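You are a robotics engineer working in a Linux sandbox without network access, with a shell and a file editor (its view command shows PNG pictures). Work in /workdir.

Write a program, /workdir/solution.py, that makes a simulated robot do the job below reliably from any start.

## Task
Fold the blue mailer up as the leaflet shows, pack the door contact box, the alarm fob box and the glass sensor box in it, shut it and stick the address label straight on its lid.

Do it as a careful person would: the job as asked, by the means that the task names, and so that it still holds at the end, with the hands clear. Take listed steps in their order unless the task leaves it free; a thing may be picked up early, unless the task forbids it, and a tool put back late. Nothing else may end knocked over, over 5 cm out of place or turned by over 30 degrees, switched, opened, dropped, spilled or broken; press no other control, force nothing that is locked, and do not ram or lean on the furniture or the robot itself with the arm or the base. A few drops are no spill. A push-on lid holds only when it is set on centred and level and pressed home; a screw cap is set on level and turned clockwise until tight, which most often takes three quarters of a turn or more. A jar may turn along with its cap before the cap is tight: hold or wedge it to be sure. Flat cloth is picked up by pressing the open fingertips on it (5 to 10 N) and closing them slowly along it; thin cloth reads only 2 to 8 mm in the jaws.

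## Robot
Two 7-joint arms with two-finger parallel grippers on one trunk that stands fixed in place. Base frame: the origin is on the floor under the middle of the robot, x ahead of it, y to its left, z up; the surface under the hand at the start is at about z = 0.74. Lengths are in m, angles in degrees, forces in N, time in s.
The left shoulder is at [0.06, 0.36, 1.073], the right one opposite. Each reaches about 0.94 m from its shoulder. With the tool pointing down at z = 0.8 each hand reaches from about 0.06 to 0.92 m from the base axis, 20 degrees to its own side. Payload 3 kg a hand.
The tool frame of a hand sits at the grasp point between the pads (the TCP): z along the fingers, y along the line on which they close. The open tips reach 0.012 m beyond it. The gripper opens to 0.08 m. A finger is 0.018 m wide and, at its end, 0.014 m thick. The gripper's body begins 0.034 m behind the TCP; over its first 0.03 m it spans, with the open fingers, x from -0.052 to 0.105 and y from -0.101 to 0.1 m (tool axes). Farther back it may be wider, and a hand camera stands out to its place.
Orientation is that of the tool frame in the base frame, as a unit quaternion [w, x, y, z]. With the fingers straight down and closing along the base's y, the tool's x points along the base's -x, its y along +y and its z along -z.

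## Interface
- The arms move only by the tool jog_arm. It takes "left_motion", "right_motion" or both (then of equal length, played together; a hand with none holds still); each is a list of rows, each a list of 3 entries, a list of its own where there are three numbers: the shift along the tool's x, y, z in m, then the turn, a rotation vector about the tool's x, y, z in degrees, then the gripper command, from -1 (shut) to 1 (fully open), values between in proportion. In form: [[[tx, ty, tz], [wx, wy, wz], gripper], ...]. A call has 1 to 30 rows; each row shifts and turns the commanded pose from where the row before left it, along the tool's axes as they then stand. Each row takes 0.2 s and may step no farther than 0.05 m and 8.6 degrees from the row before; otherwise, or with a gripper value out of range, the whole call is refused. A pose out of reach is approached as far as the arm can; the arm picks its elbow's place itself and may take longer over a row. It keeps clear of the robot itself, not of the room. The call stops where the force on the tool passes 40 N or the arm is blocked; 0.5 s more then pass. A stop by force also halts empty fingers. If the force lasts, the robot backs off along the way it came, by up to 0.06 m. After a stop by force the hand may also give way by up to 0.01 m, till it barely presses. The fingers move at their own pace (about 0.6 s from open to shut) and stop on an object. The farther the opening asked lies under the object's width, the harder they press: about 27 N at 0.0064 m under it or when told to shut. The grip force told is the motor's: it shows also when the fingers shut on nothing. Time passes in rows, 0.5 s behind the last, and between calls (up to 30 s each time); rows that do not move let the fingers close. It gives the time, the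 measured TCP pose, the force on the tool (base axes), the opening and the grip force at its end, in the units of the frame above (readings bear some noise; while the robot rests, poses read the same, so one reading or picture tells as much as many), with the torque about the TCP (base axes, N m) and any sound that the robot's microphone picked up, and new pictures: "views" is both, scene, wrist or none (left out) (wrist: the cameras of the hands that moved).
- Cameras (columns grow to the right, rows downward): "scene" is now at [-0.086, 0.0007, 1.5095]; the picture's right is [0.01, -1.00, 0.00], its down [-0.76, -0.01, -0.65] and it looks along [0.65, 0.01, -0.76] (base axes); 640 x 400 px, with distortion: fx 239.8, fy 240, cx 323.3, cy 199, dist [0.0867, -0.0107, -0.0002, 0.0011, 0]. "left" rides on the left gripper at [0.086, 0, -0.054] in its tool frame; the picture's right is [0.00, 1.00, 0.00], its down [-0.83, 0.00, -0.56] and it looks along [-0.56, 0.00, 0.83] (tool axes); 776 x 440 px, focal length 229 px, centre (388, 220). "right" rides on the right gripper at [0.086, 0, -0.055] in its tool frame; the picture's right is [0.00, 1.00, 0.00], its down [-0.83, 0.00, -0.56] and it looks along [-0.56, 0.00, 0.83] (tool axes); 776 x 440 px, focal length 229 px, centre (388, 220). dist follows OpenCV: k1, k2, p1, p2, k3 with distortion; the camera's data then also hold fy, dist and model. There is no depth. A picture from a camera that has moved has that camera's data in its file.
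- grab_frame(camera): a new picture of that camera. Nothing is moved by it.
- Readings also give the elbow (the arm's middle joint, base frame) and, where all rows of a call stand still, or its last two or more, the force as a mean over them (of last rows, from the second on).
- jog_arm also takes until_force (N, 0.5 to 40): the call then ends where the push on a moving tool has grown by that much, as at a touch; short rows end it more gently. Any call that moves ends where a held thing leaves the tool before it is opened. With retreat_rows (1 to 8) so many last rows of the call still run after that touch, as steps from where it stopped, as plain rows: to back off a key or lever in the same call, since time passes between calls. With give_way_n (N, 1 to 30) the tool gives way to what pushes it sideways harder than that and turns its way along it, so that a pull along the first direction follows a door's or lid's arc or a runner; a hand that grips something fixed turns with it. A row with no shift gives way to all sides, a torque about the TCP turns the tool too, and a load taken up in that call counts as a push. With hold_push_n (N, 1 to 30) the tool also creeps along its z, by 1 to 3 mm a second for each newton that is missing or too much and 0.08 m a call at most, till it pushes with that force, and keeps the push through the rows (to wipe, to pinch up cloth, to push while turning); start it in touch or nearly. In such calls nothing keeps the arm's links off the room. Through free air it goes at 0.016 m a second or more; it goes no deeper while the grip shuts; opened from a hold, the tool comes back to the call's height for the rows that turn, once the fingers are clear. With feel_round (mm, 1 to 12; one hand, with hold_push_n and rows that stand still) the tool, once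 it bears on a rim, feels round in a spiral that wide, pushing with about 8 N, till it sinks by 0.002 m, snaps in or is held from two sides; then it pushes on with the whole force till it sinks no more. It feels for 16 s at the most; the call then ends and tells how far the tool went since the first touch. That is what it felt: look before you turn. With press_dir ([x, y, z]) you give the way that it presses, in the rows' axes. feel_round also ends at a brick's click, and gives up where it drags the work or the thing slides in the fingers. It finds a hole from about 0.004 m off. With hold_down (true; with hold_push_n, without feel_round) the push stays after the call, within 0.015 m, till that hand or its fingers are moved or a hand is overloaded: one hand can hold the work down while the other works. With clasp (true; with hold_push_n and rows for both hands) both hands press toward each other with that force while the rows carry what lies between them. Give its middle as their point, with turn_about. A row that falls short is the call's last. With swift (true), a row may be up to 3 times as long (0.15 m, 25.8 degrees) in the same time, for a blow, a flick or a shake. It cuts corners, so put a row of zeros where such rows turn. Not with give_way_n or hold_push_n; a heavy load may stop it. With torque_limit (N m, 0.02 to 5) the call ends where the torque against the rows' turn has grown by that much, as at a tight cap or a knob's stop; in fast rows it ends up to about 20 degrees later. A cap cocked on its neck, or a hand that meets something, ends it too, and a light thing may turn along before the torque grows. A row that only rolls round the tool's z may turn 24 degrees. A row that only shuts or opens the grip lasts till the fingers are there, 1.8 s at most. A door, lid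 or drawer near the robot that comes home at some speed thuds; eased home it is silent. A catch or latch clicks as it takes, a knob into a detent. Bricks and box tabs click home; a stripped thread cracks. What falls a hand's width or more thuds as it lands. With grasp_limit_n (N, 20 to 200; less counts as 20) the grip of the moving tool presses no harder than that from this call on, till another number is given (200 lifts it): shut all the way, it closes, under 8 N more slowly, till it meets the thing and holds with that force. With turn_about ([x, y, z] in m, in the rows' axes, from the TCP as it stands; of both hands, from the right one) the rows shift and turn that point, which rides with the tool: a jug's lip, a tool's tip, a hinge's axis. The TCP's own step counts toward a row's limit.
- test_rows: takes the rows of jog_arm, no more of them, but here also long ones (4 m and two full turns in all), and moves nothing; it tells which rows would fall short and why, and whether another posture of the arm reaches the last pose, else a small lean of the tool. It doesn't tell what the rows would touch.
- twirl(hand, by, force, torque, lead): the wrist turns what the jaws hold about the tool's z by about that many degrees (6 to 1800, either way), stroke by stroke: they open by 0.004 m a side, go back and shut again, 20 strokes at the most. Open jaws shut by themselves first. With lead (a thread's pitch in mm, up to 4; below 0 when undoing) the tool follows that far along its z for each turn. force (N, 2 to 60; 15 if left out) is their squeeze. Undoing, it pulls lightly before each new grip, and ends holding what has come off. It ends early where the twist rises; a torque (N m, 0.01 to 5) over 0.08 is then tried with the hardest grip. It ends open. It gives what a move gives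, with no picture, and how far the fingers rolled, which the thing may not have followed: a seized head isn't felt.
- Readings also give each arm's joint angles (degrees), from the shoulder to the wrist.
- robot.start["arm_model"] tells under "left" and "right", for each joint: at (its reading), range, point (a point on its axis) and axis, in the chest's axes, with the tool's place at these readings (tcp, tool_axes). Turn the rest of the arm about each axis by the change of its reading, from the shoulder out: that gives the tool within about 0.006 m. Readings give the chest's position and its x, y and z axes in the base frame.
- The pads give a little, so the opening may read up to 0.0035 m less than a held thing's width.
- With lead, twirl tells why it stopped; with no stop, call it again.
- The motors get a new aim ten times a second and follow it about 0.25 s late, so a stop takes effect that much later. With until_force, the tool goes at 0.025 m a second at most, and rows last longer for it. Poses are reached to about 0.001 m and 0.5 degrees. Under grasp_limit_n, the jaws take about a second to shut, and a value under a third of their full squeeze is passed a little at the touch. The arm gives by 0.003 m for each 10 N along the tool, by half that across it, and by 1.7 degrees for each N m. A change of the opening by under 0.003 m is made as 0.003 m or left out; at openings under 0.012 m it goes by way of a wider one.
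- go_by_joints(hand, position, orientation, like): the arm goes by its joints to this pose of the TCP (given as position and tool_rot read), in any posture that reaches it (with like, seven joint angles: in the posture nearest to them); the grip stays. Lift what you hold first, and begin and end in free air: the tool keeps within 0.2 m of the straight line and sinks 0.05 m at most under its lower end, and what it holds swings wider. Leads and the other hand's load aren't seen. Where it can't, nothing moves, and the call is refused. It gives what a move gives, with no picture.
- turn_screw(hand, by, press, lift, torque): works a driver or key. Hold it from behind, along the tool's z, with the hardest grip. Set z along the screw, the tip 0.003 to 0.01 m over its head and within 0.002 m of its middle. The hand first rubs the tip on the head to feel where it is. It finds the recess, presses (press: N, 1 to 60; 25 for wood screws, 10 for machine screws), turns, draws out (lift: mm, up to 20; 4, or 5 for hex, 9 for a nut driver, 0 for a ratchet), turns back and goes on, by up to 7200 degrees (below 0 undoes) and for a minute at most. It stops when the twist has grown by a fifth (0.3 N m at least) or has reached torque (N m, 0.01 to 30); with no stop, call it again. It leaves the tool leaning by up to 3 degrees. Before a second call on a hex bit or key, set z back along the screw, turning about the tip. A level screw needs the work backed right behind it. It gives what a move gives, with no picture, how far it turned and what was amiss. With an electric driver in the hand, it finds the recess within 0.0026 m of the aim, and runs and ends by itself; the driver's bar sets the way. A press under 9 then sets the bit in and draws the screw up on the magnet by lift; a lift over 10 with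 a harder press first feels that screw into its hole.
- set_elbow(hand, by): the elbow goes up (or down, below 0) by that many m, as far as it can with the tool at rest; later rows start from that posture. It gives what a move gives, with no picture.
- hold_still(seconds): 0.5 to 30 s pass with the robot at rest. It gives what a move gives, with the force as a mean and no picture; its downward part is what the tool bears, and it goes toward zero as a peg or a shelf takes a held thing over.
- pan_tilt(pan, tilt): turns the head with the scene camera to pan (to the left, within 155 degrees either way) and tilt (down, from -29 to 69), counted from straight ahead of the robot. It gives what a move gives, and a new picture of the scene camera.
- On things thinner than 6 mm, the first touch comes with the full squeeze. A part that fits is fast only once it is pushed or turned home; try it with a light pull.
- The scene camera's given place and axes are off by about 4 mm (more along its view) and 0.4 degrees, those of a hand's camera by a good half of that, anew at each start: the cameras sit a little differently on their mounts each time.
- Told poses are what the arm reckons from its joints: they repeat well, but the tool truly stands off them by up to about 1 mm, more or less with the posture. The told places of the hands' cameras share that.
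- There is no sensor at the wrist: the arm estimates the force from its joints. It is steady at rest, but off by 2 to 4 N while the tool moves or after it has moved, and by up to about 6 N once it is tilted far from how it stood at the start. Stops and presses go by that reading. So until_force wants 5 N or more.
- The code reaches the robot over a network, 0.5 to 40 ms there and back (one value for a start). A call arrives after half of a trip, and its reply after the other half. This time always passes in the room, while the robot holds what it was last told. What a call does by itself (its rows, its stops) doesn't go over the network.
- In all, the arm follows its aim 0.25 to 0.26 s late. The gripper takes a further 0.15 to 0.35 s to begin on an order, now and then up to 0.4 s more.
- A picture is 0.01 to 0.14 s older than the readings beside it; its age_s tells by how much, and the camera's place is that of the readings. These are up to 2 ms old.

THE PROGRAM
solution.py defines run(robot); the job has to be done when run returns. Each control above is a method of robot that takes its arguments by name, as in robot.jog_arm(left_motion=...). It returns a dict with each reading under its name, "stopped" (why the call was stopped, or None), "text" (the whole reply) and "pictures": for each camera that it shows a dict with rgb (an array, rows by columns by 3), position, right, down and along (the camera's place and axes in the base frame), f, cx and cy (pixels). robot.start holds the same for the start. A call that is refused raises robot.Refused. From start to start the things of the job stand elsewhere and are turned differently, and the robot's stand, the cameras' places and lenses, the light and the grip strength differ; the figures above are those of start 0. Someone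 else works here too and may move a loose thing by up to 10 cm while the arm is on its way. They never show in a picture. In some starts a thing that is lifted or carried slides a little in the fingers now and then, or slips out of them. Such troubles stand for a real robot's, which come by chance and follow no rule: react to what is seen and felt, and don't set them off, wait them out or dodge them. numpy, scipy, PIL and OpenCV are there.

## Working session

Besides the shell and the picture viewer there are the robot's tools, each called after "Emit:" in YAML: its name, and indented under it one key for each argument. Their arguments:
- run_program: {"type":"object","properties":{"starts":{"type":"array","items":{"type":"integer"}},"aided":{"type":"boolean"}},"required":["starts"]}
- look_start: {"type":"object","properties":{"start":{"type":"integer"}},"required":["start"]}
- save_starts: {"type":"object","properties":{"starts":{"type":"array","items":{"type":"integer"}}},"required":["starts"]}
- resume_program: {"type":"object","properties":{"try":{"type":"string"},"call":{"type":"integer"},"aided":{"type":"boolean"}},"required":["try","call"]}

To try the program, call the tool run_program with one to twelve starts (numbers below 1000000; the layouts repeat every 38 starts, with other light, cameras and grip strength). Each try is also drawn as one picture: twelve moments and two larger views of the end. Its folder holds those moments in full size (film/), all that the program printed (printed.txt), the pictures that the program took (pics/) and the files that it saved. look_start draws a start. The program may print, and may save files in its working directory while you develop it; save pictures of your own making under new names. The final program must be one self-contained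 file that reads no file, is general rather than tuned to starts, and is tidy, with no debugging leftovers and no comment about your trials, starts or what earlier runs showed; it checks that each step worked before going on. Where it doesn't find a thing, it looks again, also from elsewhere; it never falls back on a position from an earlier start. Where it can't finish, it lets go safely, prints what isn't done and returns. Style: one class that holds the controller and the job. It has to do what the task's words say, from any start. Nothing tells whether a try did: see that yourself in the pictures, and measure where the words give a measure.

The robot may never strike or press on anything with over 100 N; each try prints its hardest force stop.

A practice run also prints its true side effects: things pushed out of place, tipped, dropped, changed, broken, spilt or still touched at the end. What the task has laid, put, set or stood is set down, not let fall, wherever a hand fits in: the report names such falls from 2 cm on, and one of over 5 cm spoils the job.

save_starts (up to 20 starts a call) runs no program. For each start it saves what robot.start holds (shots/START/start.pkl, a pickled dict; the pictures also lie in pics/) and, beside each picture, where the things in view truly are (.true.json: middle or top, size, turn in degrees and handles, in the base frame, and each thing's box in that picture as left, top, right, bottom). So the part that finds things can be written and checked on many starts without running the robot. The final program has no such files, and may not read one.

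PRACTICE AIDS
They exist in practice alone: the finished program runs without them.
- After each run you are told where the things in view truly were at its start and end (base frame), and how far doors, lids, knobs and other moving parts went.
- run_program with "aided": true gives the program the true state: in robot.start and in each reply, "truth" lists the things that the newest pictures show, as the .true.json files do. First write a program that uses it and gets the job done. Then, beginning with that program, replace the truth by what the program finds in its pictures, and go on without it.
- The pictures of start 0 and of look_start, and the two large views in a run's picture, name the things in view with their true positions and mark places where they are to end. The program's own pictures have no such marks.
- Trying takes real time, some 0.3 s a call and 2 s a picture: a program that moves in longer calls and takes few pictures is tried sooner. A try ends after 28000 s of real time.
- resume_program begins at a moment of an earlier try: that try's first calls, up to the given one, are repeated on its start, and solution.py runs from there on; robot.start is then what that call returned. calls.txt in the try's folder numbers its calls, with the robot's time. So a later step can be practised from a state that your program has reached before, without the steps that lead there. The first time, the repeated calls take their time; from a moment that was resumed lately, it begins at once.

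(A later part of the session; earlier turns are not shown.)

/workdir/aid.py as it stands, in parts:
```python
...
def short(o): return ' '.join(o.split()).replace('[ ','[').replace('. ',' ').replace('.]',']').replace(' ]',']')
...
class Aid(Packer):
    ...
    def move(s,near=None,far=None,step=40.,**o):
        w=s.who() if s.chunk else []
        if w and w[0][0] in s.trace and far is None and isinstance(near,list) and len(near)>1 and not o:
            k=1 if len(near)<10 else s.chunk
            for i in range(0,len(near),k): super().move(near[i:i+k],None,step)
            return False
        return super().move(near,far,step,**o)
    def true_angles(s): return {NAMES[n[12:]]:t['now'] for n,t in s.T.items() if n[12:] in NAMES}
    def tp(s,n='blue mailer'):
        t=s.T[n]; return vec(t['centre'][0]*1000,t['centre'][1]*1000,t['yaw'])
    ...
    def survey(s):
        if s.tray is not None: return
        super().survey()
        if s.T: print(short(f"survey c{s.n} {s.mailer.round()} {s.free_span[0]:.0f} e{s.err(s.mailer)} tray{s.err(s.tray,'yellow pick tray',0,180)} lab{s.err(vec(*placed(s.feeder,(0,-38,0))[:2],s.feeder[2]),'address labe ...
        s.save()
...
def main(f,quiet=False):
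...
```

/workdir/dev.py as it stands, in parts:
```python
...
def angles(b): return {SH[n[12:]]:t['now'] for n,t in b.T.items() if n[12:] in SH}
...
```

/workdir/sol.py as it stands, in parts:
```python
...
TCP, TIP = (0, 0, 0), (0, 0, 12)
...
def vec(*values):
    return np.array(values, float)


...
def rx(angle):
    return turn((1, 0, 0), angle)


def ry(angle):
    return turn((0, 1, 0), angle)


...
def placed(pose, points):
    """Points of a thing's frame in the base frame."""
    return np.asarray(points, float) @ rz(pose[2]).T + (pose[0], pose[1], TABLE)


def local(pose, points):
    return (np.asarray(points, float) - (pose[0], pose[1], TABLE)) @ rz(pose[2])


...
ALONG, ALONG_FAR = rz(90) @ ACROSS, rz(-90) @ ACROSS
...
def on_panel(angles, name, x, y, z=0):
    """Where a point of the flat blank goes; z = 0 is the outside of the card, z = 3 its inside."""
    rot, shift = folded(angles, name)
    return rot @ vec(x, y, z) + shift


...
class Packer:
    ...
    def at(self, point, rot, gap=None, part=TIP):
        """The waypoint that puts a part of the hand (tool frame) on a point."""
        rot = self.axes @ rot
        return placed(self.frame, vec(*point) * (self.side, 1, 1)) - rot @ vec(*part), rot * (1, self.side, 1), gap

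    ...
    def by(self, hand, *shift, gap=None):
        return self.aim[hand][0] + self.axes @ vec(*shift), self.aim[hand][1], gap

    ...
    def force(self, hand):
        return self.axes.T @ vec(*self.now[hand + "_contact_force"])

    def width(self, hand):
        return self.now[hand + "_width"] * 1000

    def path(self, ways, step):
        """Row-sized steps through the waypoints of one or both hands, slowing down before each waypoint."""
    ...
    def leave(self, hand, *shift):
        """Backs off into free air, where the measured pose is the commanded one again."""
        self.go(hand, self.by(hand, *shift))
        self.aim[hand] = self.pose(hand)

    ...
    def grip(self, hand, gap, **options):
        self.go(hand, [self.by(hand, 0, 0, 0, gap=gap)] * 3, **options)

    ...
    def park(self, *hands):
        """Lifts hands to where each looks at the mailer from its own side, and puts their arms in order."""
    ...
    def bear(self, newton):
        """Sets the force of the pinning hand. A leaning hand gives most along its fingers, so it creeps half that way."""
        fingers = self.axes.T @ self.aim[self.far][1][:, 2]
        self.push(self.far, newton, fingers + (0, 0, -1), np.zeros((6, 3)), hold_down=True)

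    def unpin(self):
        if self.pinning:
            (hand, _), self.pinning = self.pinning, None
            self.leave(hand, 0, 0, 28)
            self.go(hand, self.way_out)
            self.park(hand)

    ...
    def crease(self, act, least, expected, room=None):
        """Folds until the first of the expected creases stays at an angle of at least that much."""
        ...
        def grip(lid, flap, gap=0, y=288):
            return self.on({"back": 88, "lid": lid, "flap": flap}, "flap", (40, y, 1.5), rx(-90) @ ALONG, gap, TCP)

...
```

Emit:
run_program:
  starts: [1085,1075,1084,1097,1076,1086]
  aided: true

```text
start 1085: the program ran to its end; ended at 208 s after 98 calls; force stops 0; side effects: post box front is still touched; picture: runs/080_start1085/film.png
truly, at the start (base frame, m): blue mailer middle [0.37, -0.011, 0.741], turned -80.0 degrees; door contact box middle [0.486, 0.494, 0.753], turned 133.0 degrees; blue mailer inside top [0.374, -0.01, 0.743], turned -80.0 degrees; alarm fob box middle [0.432, 0.438, 0.752], turned 136.0 degrees; glass sensor box middle [0.379, 0.381, 0.753], turned 140.0 degrees; address label middle [0.465, -0.321, 0.815], turned -116.0 degrees; blue mailer back wall middle [0.463, 0.006, 0.741], turned to -0.0 degrees (shut 90.0, open 0.0); blue mailer right back ear middle [0.483, -0.109, 0.741], turned to 0.0 degrees (shut 90.0, open 0.0); blue mailer lid middle [0.555, 0.023, 0.741], turned to -0.0 degrees (shut 90.0, open 0.0); blue mailer right lid wing middle [0.574, -0.084, 0.741], turned to 0.0 degrees (shut 90.0, open 0.0); blue mailer right outer wall middle [0.393, -0.138, 0.741], turned to -0.0 degrees (shut 90.0, open 0.0); blue mailer right wall top middle [0.4, -0.176,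 0.741], turned to 0.0 degrees (shut 90.0, open 0.0); yellow pick tray middle [0.432, 0.438, 0.746], turned 136.0 degrees; blue mailer left back ear middle [0.441, 0.12, 0.741], turned to 0.0 degrees (shut 90.0, open 0.0); blue mailer left lid wing middle [0.535, 0.129, 0.741], turned to 0.0 degrees (shut 90.0, open 0.0); blue mailer tuck flap middle [0.642, 0.039, 0.741], turned to -0.0 degrees (shut 90.0, open 0.0)
truly, at the end (base frame, m): blue mailer middle [0.355, -0.04, 0.755], turned -78.0 degrees; door contact box middle [0.486, 0.494, 0.753], turned 133.0 degrees; blue mailer inside top [0.359, -0.039, 0.757], turned -78.0 degrees; alarm fob box middle [0.432, 0.438, 0.752], turned 136.0 degrees; glass sensor box middle [0.379, 0.381, 0.753], turned 140.0 degrees; address label middle [0.465, -0.321, 0.815], turned -116.0 degrees; blue mailer front wall middle [0.29, -0.054, 0.793], turned to 74.4 degrees (shut 90.0, open 0.0); blue mailer right front ear middle [0.308, -0.168, 0.791], turned to -12.6 degrees (shut 90.0, open 0.0); blue mailer right outer wall middle [0.381, -0.166, 0.755], turned to 0.0 degrees (shut 90.0, open 0.0); blue mailer right wall top middle [0.389, -0.205, 0.755], turned to -0.0 degrees (shut 90.0, open 0.0); blue mailer left front ear middle [0.262, 0.059, 0.791], turned to -12.6 degrees (shut 90.0, open 0.0); blue mailer back wall middle [0.448, -0.021, 0.75], turned to 0.3 degrees (shut 90.0, open 0.0); blue mailer right back ear middle [0.47, -0.135, 0.751], turned to 0.1 degrees (shut 90.0, open 0.0); blue mailer right inner wall middle [0.397, -0.242, 0.755], turned to -0.0 degrees (shut 90.0, open 0.0); blue mailer left outer wall middle [0.329, 0.086, 0.755], turned to -0.0 degrees (shut 90.0, open 0.0); blue mailer left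 wall top middle [0.321, 0.124, 0.755], turned to 0.0 degrees (shut 90.0, open 0.0)
truly, parts that move: blue mailer back wall turns from 90 (shut) to 0 (open) degrees: -0 at the start, -0.1 to 0.4 on the way, 0.3 at the end; blue mailer right back ear turns from 90 (shut) to 0 (open) degrees: 0 at the start, 0 to 0.1 on the way, 0.1 at the end; blue mailer lid turns from 90 (shut) to 0 (open) degrees: -0 at the start, -0 to -0 on the way, 0 at the end; blue mailer right lid wing turns from 90 (shut) to 0 (open) degrees: 0 at the start, 0 to 0 on the way, 0 at the end; blue mailer right outer wall turns from 90 (shut) to 0 (open) degrees: -0 at the start, -0 to 0.1 on the way, 0 at the end; blue mailer right wall top turns from 90 (shut) to 0 (open) degrees: 0 at the start, 0 to 0 on the way, -0 at the end; blue mailer left back ear turns from 90 (shut) to 0 (open) degrees: 0 at the start, 0 to 0 on the way, 0 at the end; blue mailer left lid wing turns from 90 (shut) to 0 (open) degrees: 0 at the start, 0 to 0 on the way, 0 at the end
survey c7 [370 -11 -80] 230 e[-0 -0.3 0.4] tray[-6.4 6.5 0.3] lab[-3.2 -0.6 0.1]
L c30 1.00 e[0.1 -1 0.5] F86/85 Rf-13/-13 Lf-14/-13
D w2.8/2.8 F85/84 e1; C w2.8/2.8 F84/84 e0; A w2.8/2.8 F84/84 e1; A w2.8/2.8 F84/83 e-0; D w2.8/2.8 F83/83 e1; B w2.8/2.8 F83/82 e0; A w2.8/2.8 F82/82 e1; B w2.8/2.8 F82/82 e-0; D w2.5/2.5 F82/83 e-3; C w2.5/2.5 F83/76 e11 again w2.5 e2; D w2.8/2.8 F82/82 e0; C w2.4/2.4 F82/73 e10 again w2.5 e10 again w2.5 e11 again w2.5 e11 z755
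door[-495 239 13]+31/0 alar[-452 175 12]+34/0 glas[-407 111 13]+38/0 addr[298 49 75]-38/0
end 98 208

start 1075: the program ran to its end; ended at 49 s after 30 calls; force stops 0; side effects: none; picture: runs/080_start1075/film.png
truly, at the start (base frame, m): blue mailer middle [0.558, -0.083, 0.741], turned -122.0 degrees; door contact box middle [0.723, 0.266, 0.753], turned 3.0 degrees; blue mailer inside top [0.561, -0.085, 0.743], turned -122.0 degrees; alarm fob box middle [0.714, 0.343, 0.752], turned 7.0 degrees; glass sensor box middle [0.705, 0.421, 0.753], turned 10.0 degrees; address label middle [0.581, -0.433, 0.815], turned -87.0 degrees; blue mailer back wall middle [0.638, -0.133, 0.741], turned to -0.0 degrees (shut 90.0, open 0.0); blue mailer lid middle [0.717, -0.182, 0.741], turned to -0.0 degrees (shut 90.0, open 0.0); blue mailer right back ear middle [0.575, -0.231, 0.741], turned to 0.0 degrees (shut 90.0, open 0.0); blue mailer right lid wing middle [0.659, -0.274, 0.741], turned to 0.0 degrees (shut 90.0, open 0.0); yellow pick tray middle [0.714, 0.343, 0.746], turned 7.0 degrees; blue mailer left lid wing middle [0.774, -0.09, 0.741], turned to 0.0 degrees (shut 90.0, open 0.0); blue mailer left back ear middle [0.698, -0.033, 0.741], turned to 0.0 degrees (shut 90.0, open 0.0); blue mailer tuck flap middle [0.793, -0.229, 0.741], turned to -0.0 degrees (shut 90.0, open 0.0); blue mailer right outer wall middle [0.49, -0.192, 0.741], turned to -0.0 degrees (shut 90.0, open 0.0); blue mailer left outer wall middle [0.626, 0.027, 0.741], turned to -0.0 degrees (shut 90.0, open 0.0)
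truly, at the end (base frame, m): blue mailer middle [0.558, -0.083, 0.741], turned -122.0 degrees; door contact box middle [0.723, 0.266, 0.753], turned 3.0 degrees; blue mailer inside top [0.561, -0.085, 0.743], turned -122.0 degrees; alarm fob box middle [0.714, 0.343, 0.752], turned 7.0 degrees; glass sensor box middle [0.705, 0.421, 0.753], turned 10.0 degrees; address label middle [0.581, -0.433, 0.815], turned -87.0 degrees; blue mailer right wall top middle [0.469, -0.225, 0.741], turned to -0.0 degrees (shut 90.0, open 0.0); blue mailer right outer wall middle [0.49, -0.192, 0.741], turned to -0.0 degrees (shut 90.0, open 0.0); blue mailer left wall top middle [0.646, 0.06, 0.741], turned to 0.0 degrees (shut 90.0, open 0.0); blue mailer left outer wall middle [0.626, 0.027, 0.741], turned to -0.0 degrees (shut 90.0, open 0.0); blue mailer right inner wall middle [0.449, -0.257, 0.741], turned to 0.0 degrees (shut 90.0, open 0.0); blue mailer left inner wall middle [0.667, 0.092, 0.741], turned to 0.0 degrees (shut 90.0, open 0.0); blue mailer right front ear middle [0.417, -0.132, 0.741], turned to -0.0 degrees (shut 90.0, open 0.0); blue mailer right back ear middle [0.575, -0.231, 0.741], turned to 0.0 degrees (shut 90.0, open 0.0); blue mailer left front ear middle [0.54, 0.065, 0.741], turned to -0.0 degrees (shut 90.0, open 0.0); blue mailer left back ear middle [0.698, -0.033, 0.741], turned to 0.0 degrees (shut 90.0, open 0.0)
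truly, parts that move: blue mailer back wall turns from 90 (shut) to 0 (open) degrees: -0 at the start, -0 to -0 on the way, -0 at the end; blue mailer lid turns from 90 (shut) to 0 (open) degrees: -0 at the start, -0 to -0 on the way, -0 at the end; blue mailer right back ear turns from 90 (shut) to 0 (open) degrees: 0 at the start, 0 to 0 on the way, 0 at the end; blue mailer right lid wing turns from 90 (shut) to 0 (open) degrees: 0 at the start, 0 to 0 on the way, 0 at the end; blue mailer left lid wing turns from 90 (shut) to 0 (open) degrees: 0 at the start, 0 to 0 on the way, 0 at the end; blue mailer left back ear turns from 90 (shut) to 0 (open) degrees: 0 at the start, 0 to 0 on the way, 0 at the end; blue mailer tuck flap turns from 90 (shut) to 0 (open) degrees: -0 at the start, -0 to -0 on the way, -0 at the end; blue mailer right outer wall turns from 90 (shut) to 0 (open) degrees: -0 at the start, -0 to -0 on the way, -0 at the end

   >> 7 [('pin', 566)] left hand out of reach, approached as far as the arm can: row 13 (row 13: the arm is stretched; short by 0.006
Could not fold the crease front at this try: a pose is out of reach
at c7 [] M[-0.3 -0.3 0.2] r[150.1 -3.4 298.7] f[0 -2 -1] w80 l[-132.4 25.7 183.6] f[-1 0 0] w7
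   ~  l[32,69,-4,26,2,115,-13] r[31,-26,-14,154,18,34,-55]
   >> 9 [('back_off', 600)] left hand out of reach, approached as far as the arm can: row 1 (row 1: the arm is stretched; short by 0.027 m
L c12 1.00 e[-0.8 -0.3 0.1] F1/0 Rf-1/-0 Lf-1/-0
   >> 13 [('pin', 566)] left hand out of reach, approached as far as the arm can: row 13 (row 13: the arm is stretched; short by 0.006
Could not fold the crease front at this try: a pose is out of reach
at c13 [] M[-0.8 -0.3 0.1] r[150.6 -3.3 298.6] f[0 -1 -1] w80 l[-132.6 25.8 184.2] f[-1 -1 0] w6
   ~  l[31,67,-2,30,1,113,-13] r[31,-26,-14,154,18,34,-55]
   >> 15 [('back_off', 600)] left hand out of reach, approached as far as the arm can: row 1 (row 1: the arm is stretched; short by 0.027 m
L c18 1.00 e[-0.4 -0.6 0.2] F1/0 Rf-1/-0 Lf-0/-0
   >> 19 [('pin', 566)] left hand out of reach, approached as far as the arm can: row 13 (row 13: the arm is stretched; short by 0.006
Could not fold the crease front at this try: a pose is out of reach
at c19 [] M[-0.4 -0.6 0.2] r[150.3 -3.2 298.6] f[0 -1 -1] w80 l[-132.5 25.9 183.6] f[0 2 -2] w6
   ~  l[31,71,-1,22,0,116,-12] r[31,-26,-14,154,18,34,-55]
   >> 21 [('back_off', 600)] left hand out of reach, approached as far as the arm can: row 1 (row 1: the arm is stretched; short by 0.027 m
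L c24 1.00 e[-0.2 -0.6 0.2] F1/0 Rf-1/-0 Lf-0/-0
   >> 25 [('pin', 566)] left hand out of reach, approached as far as the arm can: row 13 (row 13: the arm is stretched; short by 0.006
Could not fold the crease front at this try: a pose is out of reach
at c25 [] M[-0.2 -0.6 0.2] r[150.1 -3.2 298.6] f[0 0 0] w80 l[-133 25.7 183.6] f[0 -1 0] w5
   ~  l[30,70,0,24,-1,116,-12] r[31,-26,-14,154,18,34,-55]
   >> 27 [('back_off', 600)] left hand out of reach, approached as far as the arm can: row 1 (row 1: the arm is stretched; short by 0.028 m
L c30 1.00 e[-0.9 -0.7 0.2] F1/0 Rf-1/-0 Lf-2/-0
TROUBLE could not fold the crease front [106, 7, 743, 732]
at c30 [] M[-0.9 -0.7 0.2] r[150.7 -3.1 298.6] f[0 -1 -1] w80 l[-148.9 -0.1 299.7] f[-2 0 0] w80
   ~  l[7,23,17,92,19,70,-105] r[31,-26,-14,154,18,34,-55]
door[-383 -45 13]+35/0 alar[-444 -93 12]+39/0 glas[-505 -142 13]+42/0 addr[285 205 75]+35/0
end 30 49

start 1084: the program ran to its end; ended at 227 s after 109 calls; force stops 0; side effects: none; picture: runs/080_start1084/film.png
truly, at the start (base frame, m): blue mailer middle [0.535, 0.03, 0.741], turned -110.0 degrees; door contact box middle [0.527, 0.359, 0.753], turned 14.0 degrees; blue mailer inside top [0.539, 0.029, 0.743], turned -110.0 degrees; alarm fob box middle [0.504, 0.434, 0.752], turned 17.0 degrees; glass sensor box middle [0.481, 0.508, 0.753], turned 20.0 degrees; address label middle [0.562, -0.26, 0.815], turned -107.0 degrees; yellow pick tray middle [0.504, 0.434, 0.746], turned 17.0 degrees; blue mailer right back ear middle [0.584, -0.111, 0.741], turned to 0.0 degrees (shut 90.0, open 0.0); blue mailer left front ear middle [0.487, 0.171, 0.741], turned to -0.0 degrees (shut 90.0, open 0.0); label feeder middle [0.598, -0.271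, 0.777], turned -107.0 degrees; blue mailer right lid wing middle [0.675, -0.135, 0.741], turned to 0.0 degrees (shut 90.0, open 0.0); blue mailer back wall middle [0.625, -0.002, 0.741], turned to -0.0 degrees (shut 90.0, open 0.0); blue mailer right outer wall middle [0.492, -0.091, 0.741], turned to -0.0 degrees (shut 90.0, open 0.0); blue mailer right wall top middle [0.479, -0.128, 0.741], turned to 0.0 degrees (shut 90.0, open 0.0); blue mailer lid middle [0.712, -0.033, 0.741], turned to -0.0 degrees (shut 90.0, open 0.0); blue mailer right inner wall middle [0.466, -0.164, 0.741], turned to 0.0 degrees (shut 90.0, open 0.0)
truly, at the end (base frame, m): blue mailer middle [0.538, 0.006, 0.742], turned -111.0 degrees; door contact box middle [0.527, 0.359, 0.753], turned 14.0 degrees; blue mailer inside top [0.541, 0.004, 0.743], turned -111.0 degrees; alarm fob box middle [0.504, 0.434, 0.752], turned 17.0 degrees; glass sensor box middle [0.481, 0.508, 0.753], turned 20.0 degrees; address label middle [0.562, -0.26, 0.815], turned -107.0 degrees; blue mailer front wall middle [0.48, 0.028, 0.777], turned to 85.2 degrees (shut 90.0, open 0.0); blue mailer left front ear middle [0.516, 0.138, 0.775], turned to -14.5 degrees (shut 90.0, open 0.0); blue mailer left outer wall middle [0.584, 0.126, 0.742], turned to 0.0 degrees (shut 90.0, open 0.0); blue mailer left wall top middle [0.598, 0.162, 0.742], turned to -0.0 degrees (shut 90.0, open 0.0); blue mailer right front ear middle [0.432, -0.077, 0.775], turned to -14.5 degrees (shut 90.0, open 0.0); blue mailer back wall middle [0.626, -0.028, 0.742], turned to -0.0 degrees (shut 90.0, open 0.0); blue mailer left back ear middle [0.667, 0.081, 0.742], turned to 0.3 degrees (shut 90.0, open 0.0); blue mailer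 right outer wall middle [0.491, -0.115, 0.742], turned to 0.0 degrees (shut 90.0, open 0.0); blue mailer left inner wall middle [0.612, 0.198, 0.742], turned to 0.0 degrees (shut 90.0, open 0.0); blue mailer right wall top middle [0.477, -0.151, 0.742], turned to 0.0 degrees (shut 90.0, open 0.0)
truly, parts that move: blue mailer right back ear turns from 90 (shut) to 0 (open) degrees: 0 at the start, 0 to 0 on the way, 0 at the end; blue mailer left front ear turns from 90 (shut) to 0 (open) degrees: -0 at the start, -34.3 to -0 on the way, -14.5 at the end; blue mailer right lid wing turns from 90 (shut) to 0 (open) degrees: 0 at the start, 0 to 0 on the way, 0 at the end; blue mailer back wall turns from 90 (shut) to 0 (open) degrees: -0 at the start, -0.1 to 0.4 on the way, -0 at the end; blue mailer right outer wall turns from 90 (shut) to 0 (open) degrees: -0 at the start, -0 to -0 on the way, 0 at the end; blue mailer right wall top turns from 90 (shut) to 0 (open) degrees: 0 at the start, 0 to 0 on the way, 0 at the end; blue mailer lid turns from 90 (shut) to 0 (open) degrees: -0 at the start, -0 to -0 on the way, -0 at the end; blue mailer right inner wall turns from 90 (shut) to 0 (open) degrees: 0 at the start, 0 to 0 on the way, -0 at the end
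survey c6 [537 29 -110] 341 e[0.3 1.9 0.2] tray[-4.9 -1.5 0.5] lab[-3.1 0.8 0.5]
L c29 0.97 e[0 1 -0.3] F88/85 Rf-16/-14 Lf-15/-14
B w2.8/2.8 F85/85 e3; A w2.8/2.8 F85/85 e2; C w2.8/2.8 F85/85 e3; A w2.8/2.8 F85/85 e2; D w2.8/2.8 F85/85 e3; D w2.8/2.8 F85/85 e3; D w2.8/2.8 F85/85 e2; C w2.8/2.8 F85/85 e2; B w2.8/2.8 F85/85 e3; B w2.8/2.8 F85/85 e2; D w2.8/2.8 F85/85 e2; A w2.8/2.8 F85/85 e2; C w2.8/2.8 F85/85 e2; C w2.8/2.8 F85/85 e2; B w2.8/2.8 F85/85 e2; A w2.8/2.8 F85/85 e2; door[-326 -137 13]+35/0 alar[-387 -185 12]+38/0 glas[-448 -233 13]+41/0 addr[240 118 75]+4/0
end 109 227

start 1097: the program ran to its end; ended at 140 s after 70 calls; force stops 0; side effects: none; picture: runs/080_start1097/film.png
truly, at the start (base frame, m): blue mailer middle [0.545, 0.042, 0.741], turned -57.0 degrees; door contact box middle [0.686, 0.409, 0.753], turned 75.0 degrees; blue mailer inside top [0.548, 0.044, 0.743], turned -57.0 degrees; alarm fob box middle [0.61, 0.425, 0.752], turned 78.0 degrees; glass sensor box middle [0.534, 0.441, 0.753], turned 81.0 degrees; address label middle [0.618, -0.263, 0.815], turned -104.0 degrees; blue mailer front wall middle [0.465, -0.01, 0.741], turned to 0.0 degrees (shut 90.0, open 0.0); yellow pick tray middle [0.61, 0.425, 0.746], turned 78.0 degrees; blue mailer right front ear middle [0.53, -0.107, 0.741], turned to -0.0 degrees (shut 90.0, open 0.0); blue mailer left front ear middle [0.403, 0.089, 0.741], turned to -0.0 degrees (shut 90.0, open 0.0); blue mailer left inner wall middle [0.432, 0.215, 0.741], turned to 0.0 degrees (shut 90.0, open 0.0); blue mailer right outer wall middle [0.615, -0.067, 0.741], turned to -0.0 degrees (shut 90.0, open 0.0); blue mailer left outer wall middle [0.474, 0.15, 0.741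], turned to -0.0 degrees (shut 90.0, open 0.0); blue mailer left wall top middle [0.453, 0.182, 0.741], turned to 0.0 degrees (shut 90.0, open 0.0); blue mailer left back ear middle [0.559, 0.19, 0.741], turned to 0.0 degrees (shut 90.0, open 0.0); blue mailer right wall top middle [0.636, -0.099, 0.741], turned to 0.0 degrees (shut 90.0, open 0.0)
truly, at the end (base frame, m): blue mailer middle [0.539, 0.039, 0.742], turned -57.0 degrees; door contact box middle [0.686, 0.409, 0.753], turned 75.0 degrees; blue mailer inside top [0.543, 0.041, 0.743], turned -57.0 degrees; alarm fob box middle [0.61, 0.425, 0.752], turned 78.0 degrees; glass sensor box middle [0.534, 0.441, 0.753], turned 81.0 degrees; address label middle [0.618, -0.263, 0.815], turned -104.0 degrees; blue mailer left wall top middle [0.449, 0.181, 0.742], turned to 0.0 degrees (shut 90.0, open 0.0); blue mailer right wall top middle [0.63, -0.102, 0.742], turned to -0.0 degrees (shut 90.0, open 0.0); blue mailer left outer wall middle [0.47, 0.148, 0.742], turned to 0.0 degrees (shut 90.0, open 0.0); blue mailer right outer wall middle [0.609, -0.07, 0.742], turned to 0.0 degrees (shut 90.0, open 0.0); blue mailer left inner wall middle [0.428, 0.213, 0.742], turned to -0.0 degrees (shut 90.0, open 0.0); blue mailer right inner wall middle [0.65, -0.135, 0.742], turned to -0.0 degrees (shut 90.0, open 0.0); blue mailer left back ear middle [0.555, 0.187, 0.742], turned to 0.0 degrees (shut 90.0, open 0.0); blue mailer right back ear middle [0.68, -0.009, 0.742], turned to 0.0 degrees (shut 90.0, open 0.0); blue mailer right front ear middle [0.523, -0.109, 0.742], turned to 0.0 degrees (shut 90.0, open 0.0); blue mailer left front ear middle [0.398, 0.087, 0.742], turned to 0.0 degrees (shut 90.0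, open 0.0)
truly, parts that move: blue mailer front wall turns from 90 (shut) to 0 (open) degrees: 0 at the start, 0 to 0 on the way, 0 at the end; blue mailer right front ear turns from 90 (shut) to 0 (open) degrees: -0 at the start, -0 to -0 on the way, 0 at the end; blue mailer left front ear turns from 90 (shut) to 0 (open) degrees: -0 at the start, -0 to -0 on the way, 0 at the end; blue mailer left inner wall turns from 90 (shut) to 0 (open) degrees: 0 at the start, 0 to 0 on the way, -0 at the end; blue mailer right outer wall turns from 90 (shut) to 0 (open) degrees: -0 at the start, -0 to -0 on the way, 0 at the end; blue mailer left outer wall turns from 90 (shut) to 0 (open) degrees: -0 at the start, -0 to -0 on the way, 0 at the end; blue mailer left wall top turns from 90 (shut) to 0 (open) degrees: 0 at the start, 0 to 0 on the way, 0 at the end; blue mailer left back ear turns from 90 (shut) to 0 (open) degrees: 0 at the start, 0 to 0 on the way, 0 at the end
 F0/0 Rf-1/0 Lf-1/0
   >> 29 [('peel', 828)] left hand out of reach, approached as far as the arm can: row 15 (row 15: the arm would meet the other arm; sh
Could not fold the crease front at this try: a pose is out of reach
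at c29 [] M[-0.7 1.3 -0.2] l[69.4 -146.2 47.7] f[0 0 1] w0 r[-44.9 17.4 7.8] f[0 0 25] w0
   ~ r.tip+/tab 3, r.tip+/0 0, r.tip-/tab 3, r.tip-/0 -0 l[10,23,31,141,-33,22,13] r[41,69,-10,54,10,93,-2]
   >> 31 [('back_off', 600)] left hand out of reach, approached as far as the arm can: row 1 (row 1: the arm would meet the other arm; shor
   >> 32 [('park', 552)] left hand out of reach, approached as far as the arm can: row 1 (row 1: the arm would meet the other arm; shor
L c38 1.00 e[-0.6 0.4 -0.3] F1/0 Rf-1/0 Lf-0/0
   >> 45 [('peel', 828)] left hand out of reach, approached as far as the arm can: row 16 (row 16: the arm would meet the other arm; sh
Could not fold the crease front at this try: a pose is out of reach
at c45 [] M[-0.2 0.8 -0.3] l[68 -147.7 47.6] f[1 1 1] w0 r[-45 17.4 7.6] f[-1 -1 26] w0
   ~ r.tip+/tab 2, r.tip+/0 -0, r.tip-/tab 3, r.tip-/0 -0 l[13,23,29,141,-30,22,11] r[40,69,-10,54,10,93,-1]
   >> 47 [('back_off', 600)] left hand out of reach, approached as far as the arm can: row 1 (row 1: the arm would meet the other arm; shor
   >> 48 [('park', 552)] left hand out of reach, approached as far as the arm can: row 1 (row 1: the arm would meet the other arm; shor
L c54 1.00 e[-0.7 0.6 -0.5] F1/0 Rf-0/0 Lf-1/0
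   >> 61 [('peel', 828)] left hand out of reach, approached as far as the arm can: row 16 (row 16: the arm would meet the other arm; sh
Could not fold the crease front at this try: a pose is out of reach
at c61 [] M[-0.4 1 -0.3] l[64.7 -147.4 45.7] f[1 0 0] w0 r[-44 16.9 7.8] f[0 -5 29] w0
   ~ r.tip+/tab 3, r.tip+/0 -0, r.tip-/tab 3, r.tip-/0 -0 l[12,24,30,140,-32,22,13] r[40,68,-8,56,9,91,-1]
   >> 63 [('back_off', 600)] left hand out of reach, approached as far as the arm can: row 1 (row 1: the arm would meet the other arm; shor
   >> 64 [('park', 552)] left hand out of reach, approached as far as the arm can: row 1 (row 1: the arm would meet the other arm; shor
L c70 1.00 e[-1.1 1.1 -0.5] F0/0 Rf2/0 Lf1/0
TROUBLE could not fold the crease front [106, 7, 743, 732]
at c70 [] M[-1.1 1.1 -0.5] l[148.7 1.9 299.2] f[-1 0 0] w12 r[-148.2 1.2 299.7] f[0 0 -2] w80
   ~  l[6,-26,18,153,38,37,-62] r[13,18,7,99,23,71,-112]
door[-230 325 13]+42/0 alar[-285 270 12]-45/0 glas[-340 215 13]-42/0 addr[296 -98 75]+43/0
end 70 140

start 1076: the program ran to its end; ended at 127 s after 53 calls; force stops 0; side effects: post box front is still touched; picture: runs/080_start1076/film.png
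truly, at the start (base frame, m): blue mailer middle [0.468, -0.073, 0.741], turned -90.0 degrees; door contact box middle [0.514, 0.309, 0.753], turned 4.0 degrees; blue mailer inside top [0.472, -0.073, 0.743], turned -90.0 degrees; alarm fob box middle [0.505, 0.387, 0.752], turned 7.0 degrees; glass sensor box middle [0.496, 0.464, 0.753], turned 10.0 degrees; address label middle [0.395, -0.405, 0.815], turned -70.0 degrees; blue mailer left inner wall middle [0.469, 0.133, 0.741], turned to 0.0 degrees (shut 90.0, open 0.0); blue mailer back wall middle [0.563, -0.074, 0.741], turned to -0.0 degrees (shut 90.0, open 0.0); yellow pick tray middle [0.505, 0.387, 0.746], turned 7.0 degrees; blue mailer front wall middle [0.374, -0.073, 0.741], turned to 0.0 degrees (shut 90.0, open 0.0); blue mailer right outer wall middle [0.468, -0.202, 0.741], turned to -0.0 degrees (shut 90.0, open 0.0); blue mailer left wall top middle [0.469, 0.094, 0.741], turned to 0.0 degrees (shut 90.0, open 0.0); blue mailer left outer wall middle [0.468, 0.056, 0.741], turned to -0.0 degrees (shut 90.0, open 0.0); blue mailer right back ear middle [0.561, -0.19, 0.741], turned to 0.0 degrees (shut 90.0, open 0.0); blue mailer left back ear middle [0.562, 0.043, 0.741], turned to 0.0 degrees (shut 90.0, open 0.0); blue mailer right front ear middle [0.375, -0.19, 0.741], turned to -0.0 degrees (shut 90.0, open 0.0)
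truly, at the end (base frame, m): blue mailer middle [0.453, -0.049, 0.756], turned -89.0 degrees; door contact box middle [0.514, 0.309, 0.753], turned 4.0 degrees; blue mailer inside top [0.457, -0.049, 0.757], turned -89.0 degrees; alarm fob box middle [0.505, 0.387, 0.752], turned 7.0 degrees; glass sensor box middle [0.496, 0.464, 0.753], turned 10.0 degrees; address label middle [0.391, -0.411, 0.815], turned -76.0 degrees; blue mailer front wall middle [0.389, -0.05, 0.794], turned to 78.5 degrees (shut 90.0, open 0.0); blue mailer right front ear middle [0.384, -0.166, 0.792], turned to -13.1 degrees (shut 90.0, open 0.0); blue mailer right outer wall middle [0.454, -0.178, 0.756], turned to 0.2 degrees (shut 90.0, open 0.0); blue mailer right wall top middle [0.455, -0.217, 0.757], turned to 0.4 degrees (shut 90.0, open 0.0); blue mailer left front ear middle [0.381, 0.065, 0.792], turned to -13.1 degrees (shut 90.0, open 0.0); blue mailer back wall middle [0.547, -0.048, 0.751], turned to 0.3 degrees (shut 90.0, open 0.0); blue mailer right back ear middle [0.547, -0.164, 0.752], turned to 1.3 degrees (shut 90.0, open 0.0); blue mailer right inner wall middle [0.456, -0.255, 0.757], turned to 0.5 degrees (shut 90.0, open 0.0); blue mailer left outer wall middle [0.451, 0.08, 0.756], turned to 0.0 degrees (shut 90.0, open 0.0); blue mailer left back ear middle [0.544, 0.068, 0.751], turned to 0.1 degrees (shut 90.0, open 0.0)
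truly, parts that move: blue mailer left inner wall turns from 90 (shut) to 0 (open) degrees: 0 at the start, 0 to 0 on the way, -0 at the end; blue mailer back wall turns from 90 (shut) to 0 (open) degrees: -0 at the start, -0.1 to 0.3 on the way, 0.3 at the end; blue mailer front wall turns from 90 (shut) to 0 (open) degrees: 0 at the start, 0 to 147.9 on the way, 78.5 at the end; blue mailer right outer wall turns from 90 (shut) to 0 (open) degrees: -0 at the start, -0 to 5 on the way, 0.2 at the end; blue mailer left wall top turns from 90 (shut) to 0 (open) degrees: 0 at the start, 0 to 0.1 on the way, 0.1 at the end; blue mailer left outer wall turns from 90 (shut) to 0 (open) degrees: -0 at the start, -0.1 to 0.1 on the way, 0 at the end; blue mailer right back ear turns from 90 (shut) to 0 (open) degrees: 0 at the start, 0 to 3.8 on the way, 1.3 at the end; blue mailer left back ear turns from 90 (shut) to 0 (open) degrees: 0 at the start, 0 to 0.1 on the way, 0.1 at the end
survey c7 [468 -73 -90] 232 e[0.1 0.1 -0.3] tray[0.1 -1.1 -0.3] lab[2.1 1.1 0.3]
L c31 0.98 e[-0.2 -0.2 -0.2] F88/85 Rf-9/-13 Lf-14/-13
B w2.9/2.9 F85/85 e1; D w2.9/3.0 F85/85 e1; C w2.6/2.6 F85/78 e12 again w2.8 e12 again w2.8 e12 again w2.8 e13 z756
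door[-357 67 13]+3/0 alar[-435 60 12]+6/0 glas[-512 52 13]+9/0 addr[361 -68 75]+13/0
end 53 128

start 1086: the program ran to its end; ended at 180 s after 83 calls; force stops 0; side effects: post box front is still touched; picture: runs/080_start1086/film.png
truly, at the start (base frame, m): blue mailer middle [0.437, -0.011, 0.741], turned -77.0 degrees; door contact box middle [0.52, 0.393, 0.753], turned 82.0 degrees; blue mailer inside top [0.441, -0.01, 0.743], turned -77.0 degrees; alarm fob box middle [0.443, 0.4, 0.752], turned 85.0 degrees; glass sensor box middle [0.365, 0.407, 0.753], turned 88.0 degrees; address label middle [0.416, -0.355, 0.815], turned -107.0 degrees; yellow pick tray middle [0.443, 0.4, 0.746], turned 85.0 degrees; blue mailer right lid wing middle [0.645, -0.073, 0.741], turned to 0.0 degrees (shut 90.0, open 0.0); mailer leaflet middle [0.87, 0.096, 0.873], turned -83.0 degrees; blue mailer tuck flap middle [0.706, 0.054, 0.741], turned to -0.0 degrees (shut 90.0, open 0.0); blue mailer lid middle [0.62, 0.033, 0.741], turned to -0.0 degrees (shut 90.0, open 0.0); blue mailer left inner wall middle [0.389, 0.19, 0.741], turned to 0.0 degrees (shut 90.0, open 0.0); blue mailer left wall top middle [0.398, 0.153, 0.741], turned to 0.0 degrees (shut 90.0, open 0.0); blue mailer right back ear middle [0.555, -0.102, 0.741], turned to 0.0 degrees (shut 90.0, open 0.0); blue mailer back wall middle [0.529, 0.011, 0.741], turned to -0.0 degrees (shut 90.0, open 0.0); blue mailer left back ear middle [0.501, 0.124, 0.741], turned to 0.0 degrees (shut 90.0, open 0.0)
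truly, at the end (base frame, m): blue mailer middle [0.455, 0.018, 0.759], turned -75.0 degrees; door contact box middle [0.52, 0.393, 0.753], turned 82.0 degrees; blue mailer inside top [0.459, 0.019, 0.76], turned -75.0 degrees; alarm fob box middle [0.443, 0.4, 0.752], turned 85.0 degrees; glass sensor box middle [0.365, 0.407, 0.753], turned 88.0 degrees; address label middle [0.416, -0.355, 0.815], turned -107.0 degrees; blue mailer front wall middle [0.397, 0.003, 0.798], turned to 84.2 degrees (shut 90.0, open 0.0); blue mailer right front ear middle [0.419, -0.111, 0.797], turned to -16.8 degrees (shut 90.0, open 0.0); blue mailer right outer wall middle [0.488, -0.107, 0.759], turned to 0.0 degrees (shut 90.0, open 0.0); blue mailer right wall top middle [0.497, -0.144, 0.759], turned to -0.0 degrees (shut 90.0, open 0.0); blue mailer left front ear middle [0.36, 0.112, 0.797], turned to -16.8 degrees (shut 90.0, open 0.0); blue mailer back wall middle [0.546, 0.042, 0.753], turned to 0.4 degrees (shut 90.0, open 0.0); blue mailer right inner wall middle [0.507, -0.181, 0.759], turned to -0.0 degrees (shut 90.0, open 0.0); blue mailer left outer wall middle [0.422, 0.143, 0.759], turned to 0.0 degrees (shut 90.0, open 0.0); blue mailer right back ear middle [0.574, -0.071, 0.753], turned to 0.1 degrees (shut 90.0, open 0.0); blue mailer left wall top middle [0.412, 0.18, 0.759], turned to -0.0 degrees (shut 90.0, open 0.0)
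truly, parts that move: blue mailer right lid wing turns from 90 (shut) to 0 (open) degrees: 0 at the start, 0 to 0 on the way, 0 at the end; blue mailer tuck flap turns from 90 (shut) to 0 (open) degrees: -0 at the start, -0 to -0 on the way, -0 at the end; blue mailer lid turns from 90 (shut) to 0 (open) degrees: -0 at the start, -0 to -0 on the way, 0 at the end; blue mailer left inner wall turns from 90 (shut) to 0 (open) degrees: 0 at the start, 0 to 0 on the way, -0 at the end; blue mailer left wall top turns from 90 (shut) to 0 (open) degrees: 0 at the start, 0 to 0 on the way, -0 at the end; blue mailer right back ear turns from 90 (shut) to 0 (open) degrees: 0 at the start, 0 to 0.1 on the way, 0.1 at the end; blue mailer back wall turns from 90 (shut) to 0 (open) degrees: -0 at the start, -0.1 to 0.5 on the way, 0.4 at the end; blue mailer left back ear turns from 90 (shut) to 0 (open) degrees: 0 at the start, 0 to 0 on the way, 0 at the end
survey c6 [440 -10 -76] 240 e[-0.2 3 0.5] tray[-2.6 0 -0] lab[0.9 4.6 0.2]
L c30 0.88 e[-0.3 1.4 -0.3] F89/86 Rf-18/-17 Lf-18/-17
B w2.7/2.7 F86/85 e0; D w2.7/2.7 F85/85 e0; A w2.7/2.7 F85/85 e-1; D w2.7/2.7 F85/85 e-1; D w2.7/2.7 F85/84 e0; A w2.7/2.7 F84/84 e-0; B w2.7/2.7 F84/84 e0; C w2.7/2.7 F84/84 e0; A w2.5/2.5 F84/86 e-16 again w2.5 e-16 again w2.5 e-16 again w2.5 e-16 z759
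door[-345 160 13]-23/0 alar[-372 87 12]-20/0 glas[-399 14 13]-17/0 addr[350 -134 75]-32/0
end 83 180
```

```bash
cd /workdir && cat > e81.py <<'EOF'
import sys; sys.path.insert(0,'/workdir')
from aid import *
import random
def job(b):
    b.survey()
    b.side=1 if b.mailer[1]<0 else -1
    b.crease(b.raise_front, 72, {"front": 86, "front ear+": -10, "front ear-": -10})
    b.unpin()
    R=random.Random(int(abs(b.mailer[1])*100)); fresh=True; t0=time.time()
    for i in range(110):
        b.frame=b.mailer=b.tp()
        F=b.angles['front']=b.true_angles()['front']
        if F<70 or time.time()-t0>780: break
        v=R.choice(['full','full','lim','two']); x=R.choice([40,40,25,60,72]); r=R.choice([54,54,62,68]); mis=R.choice([0,0,-5,5]); dy=R.uniform(-3,3)
        def holding(*shift, gap=24): return b.at(wall + rot @ vec(*shift), rot @ ALONG, gap, TCP)
        wall = on_panel({"front": F}, "front", x, -59 - r, 1.5)+(0,dy,0)
        rot = rx(90 - F+mis)
        if fresh: b.move([b.at(wall + (60, -15, 170), ALONG, 40, TCP), holding(0, 0, 45)])
        fresh=False
        g=2 if v=='two' else 0
        b.move([holding(0,0,0)]+[holding(0,0,0,gap=g)]*5,grasp_limit_n=20 if v=='lim' else 200)
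        w0=b.width(b.near); f0=b.now[b.near+'_grip_force']
        def wy(): return local(b.frame,placed(b.tp(),on_panel({"front": b.true_angles()['front']}, "front", x*b.side, -59 - r, 1.5)))[1]
        y0=wy()
        b.grip(b.near,34,grasp_limit_n=200)
        e=wy()-y0
        o=f"T {v} {x} {r} {mis} {dy:.1f} {F:.1f} {w0:.2f} {f0:.0f} {e:.1f}"
        if abs(e)>8:
            b.frame=b.mailer=b.tp()
            b.move(far=[b.at((-225,-13,z),ry(12)@ALONG_FAR,50) for z in (200,60,11)]); b.move(far=b.by(b.far,0,0,-6),step=1.5); b.bear(15)
            for k in range(5):
                b.move(b.by(b.near,0,0,7),step=3); o+=f" {b.force(b.near).round().astype(int)[1:]}{b.true_angles()['front']:.0f}"
            b.move(b.by(b.near,0,0,25)); o+=f" z{b.T['blue mailer']['centre'][2]*1000:.0f}"
            b.leave(b.far,0,0,28); b.park(b.far); fresh=True
        print(short(o))
run=main(job,True)
EOF
cp e81.py solution.py
```

```text
(no output)
```

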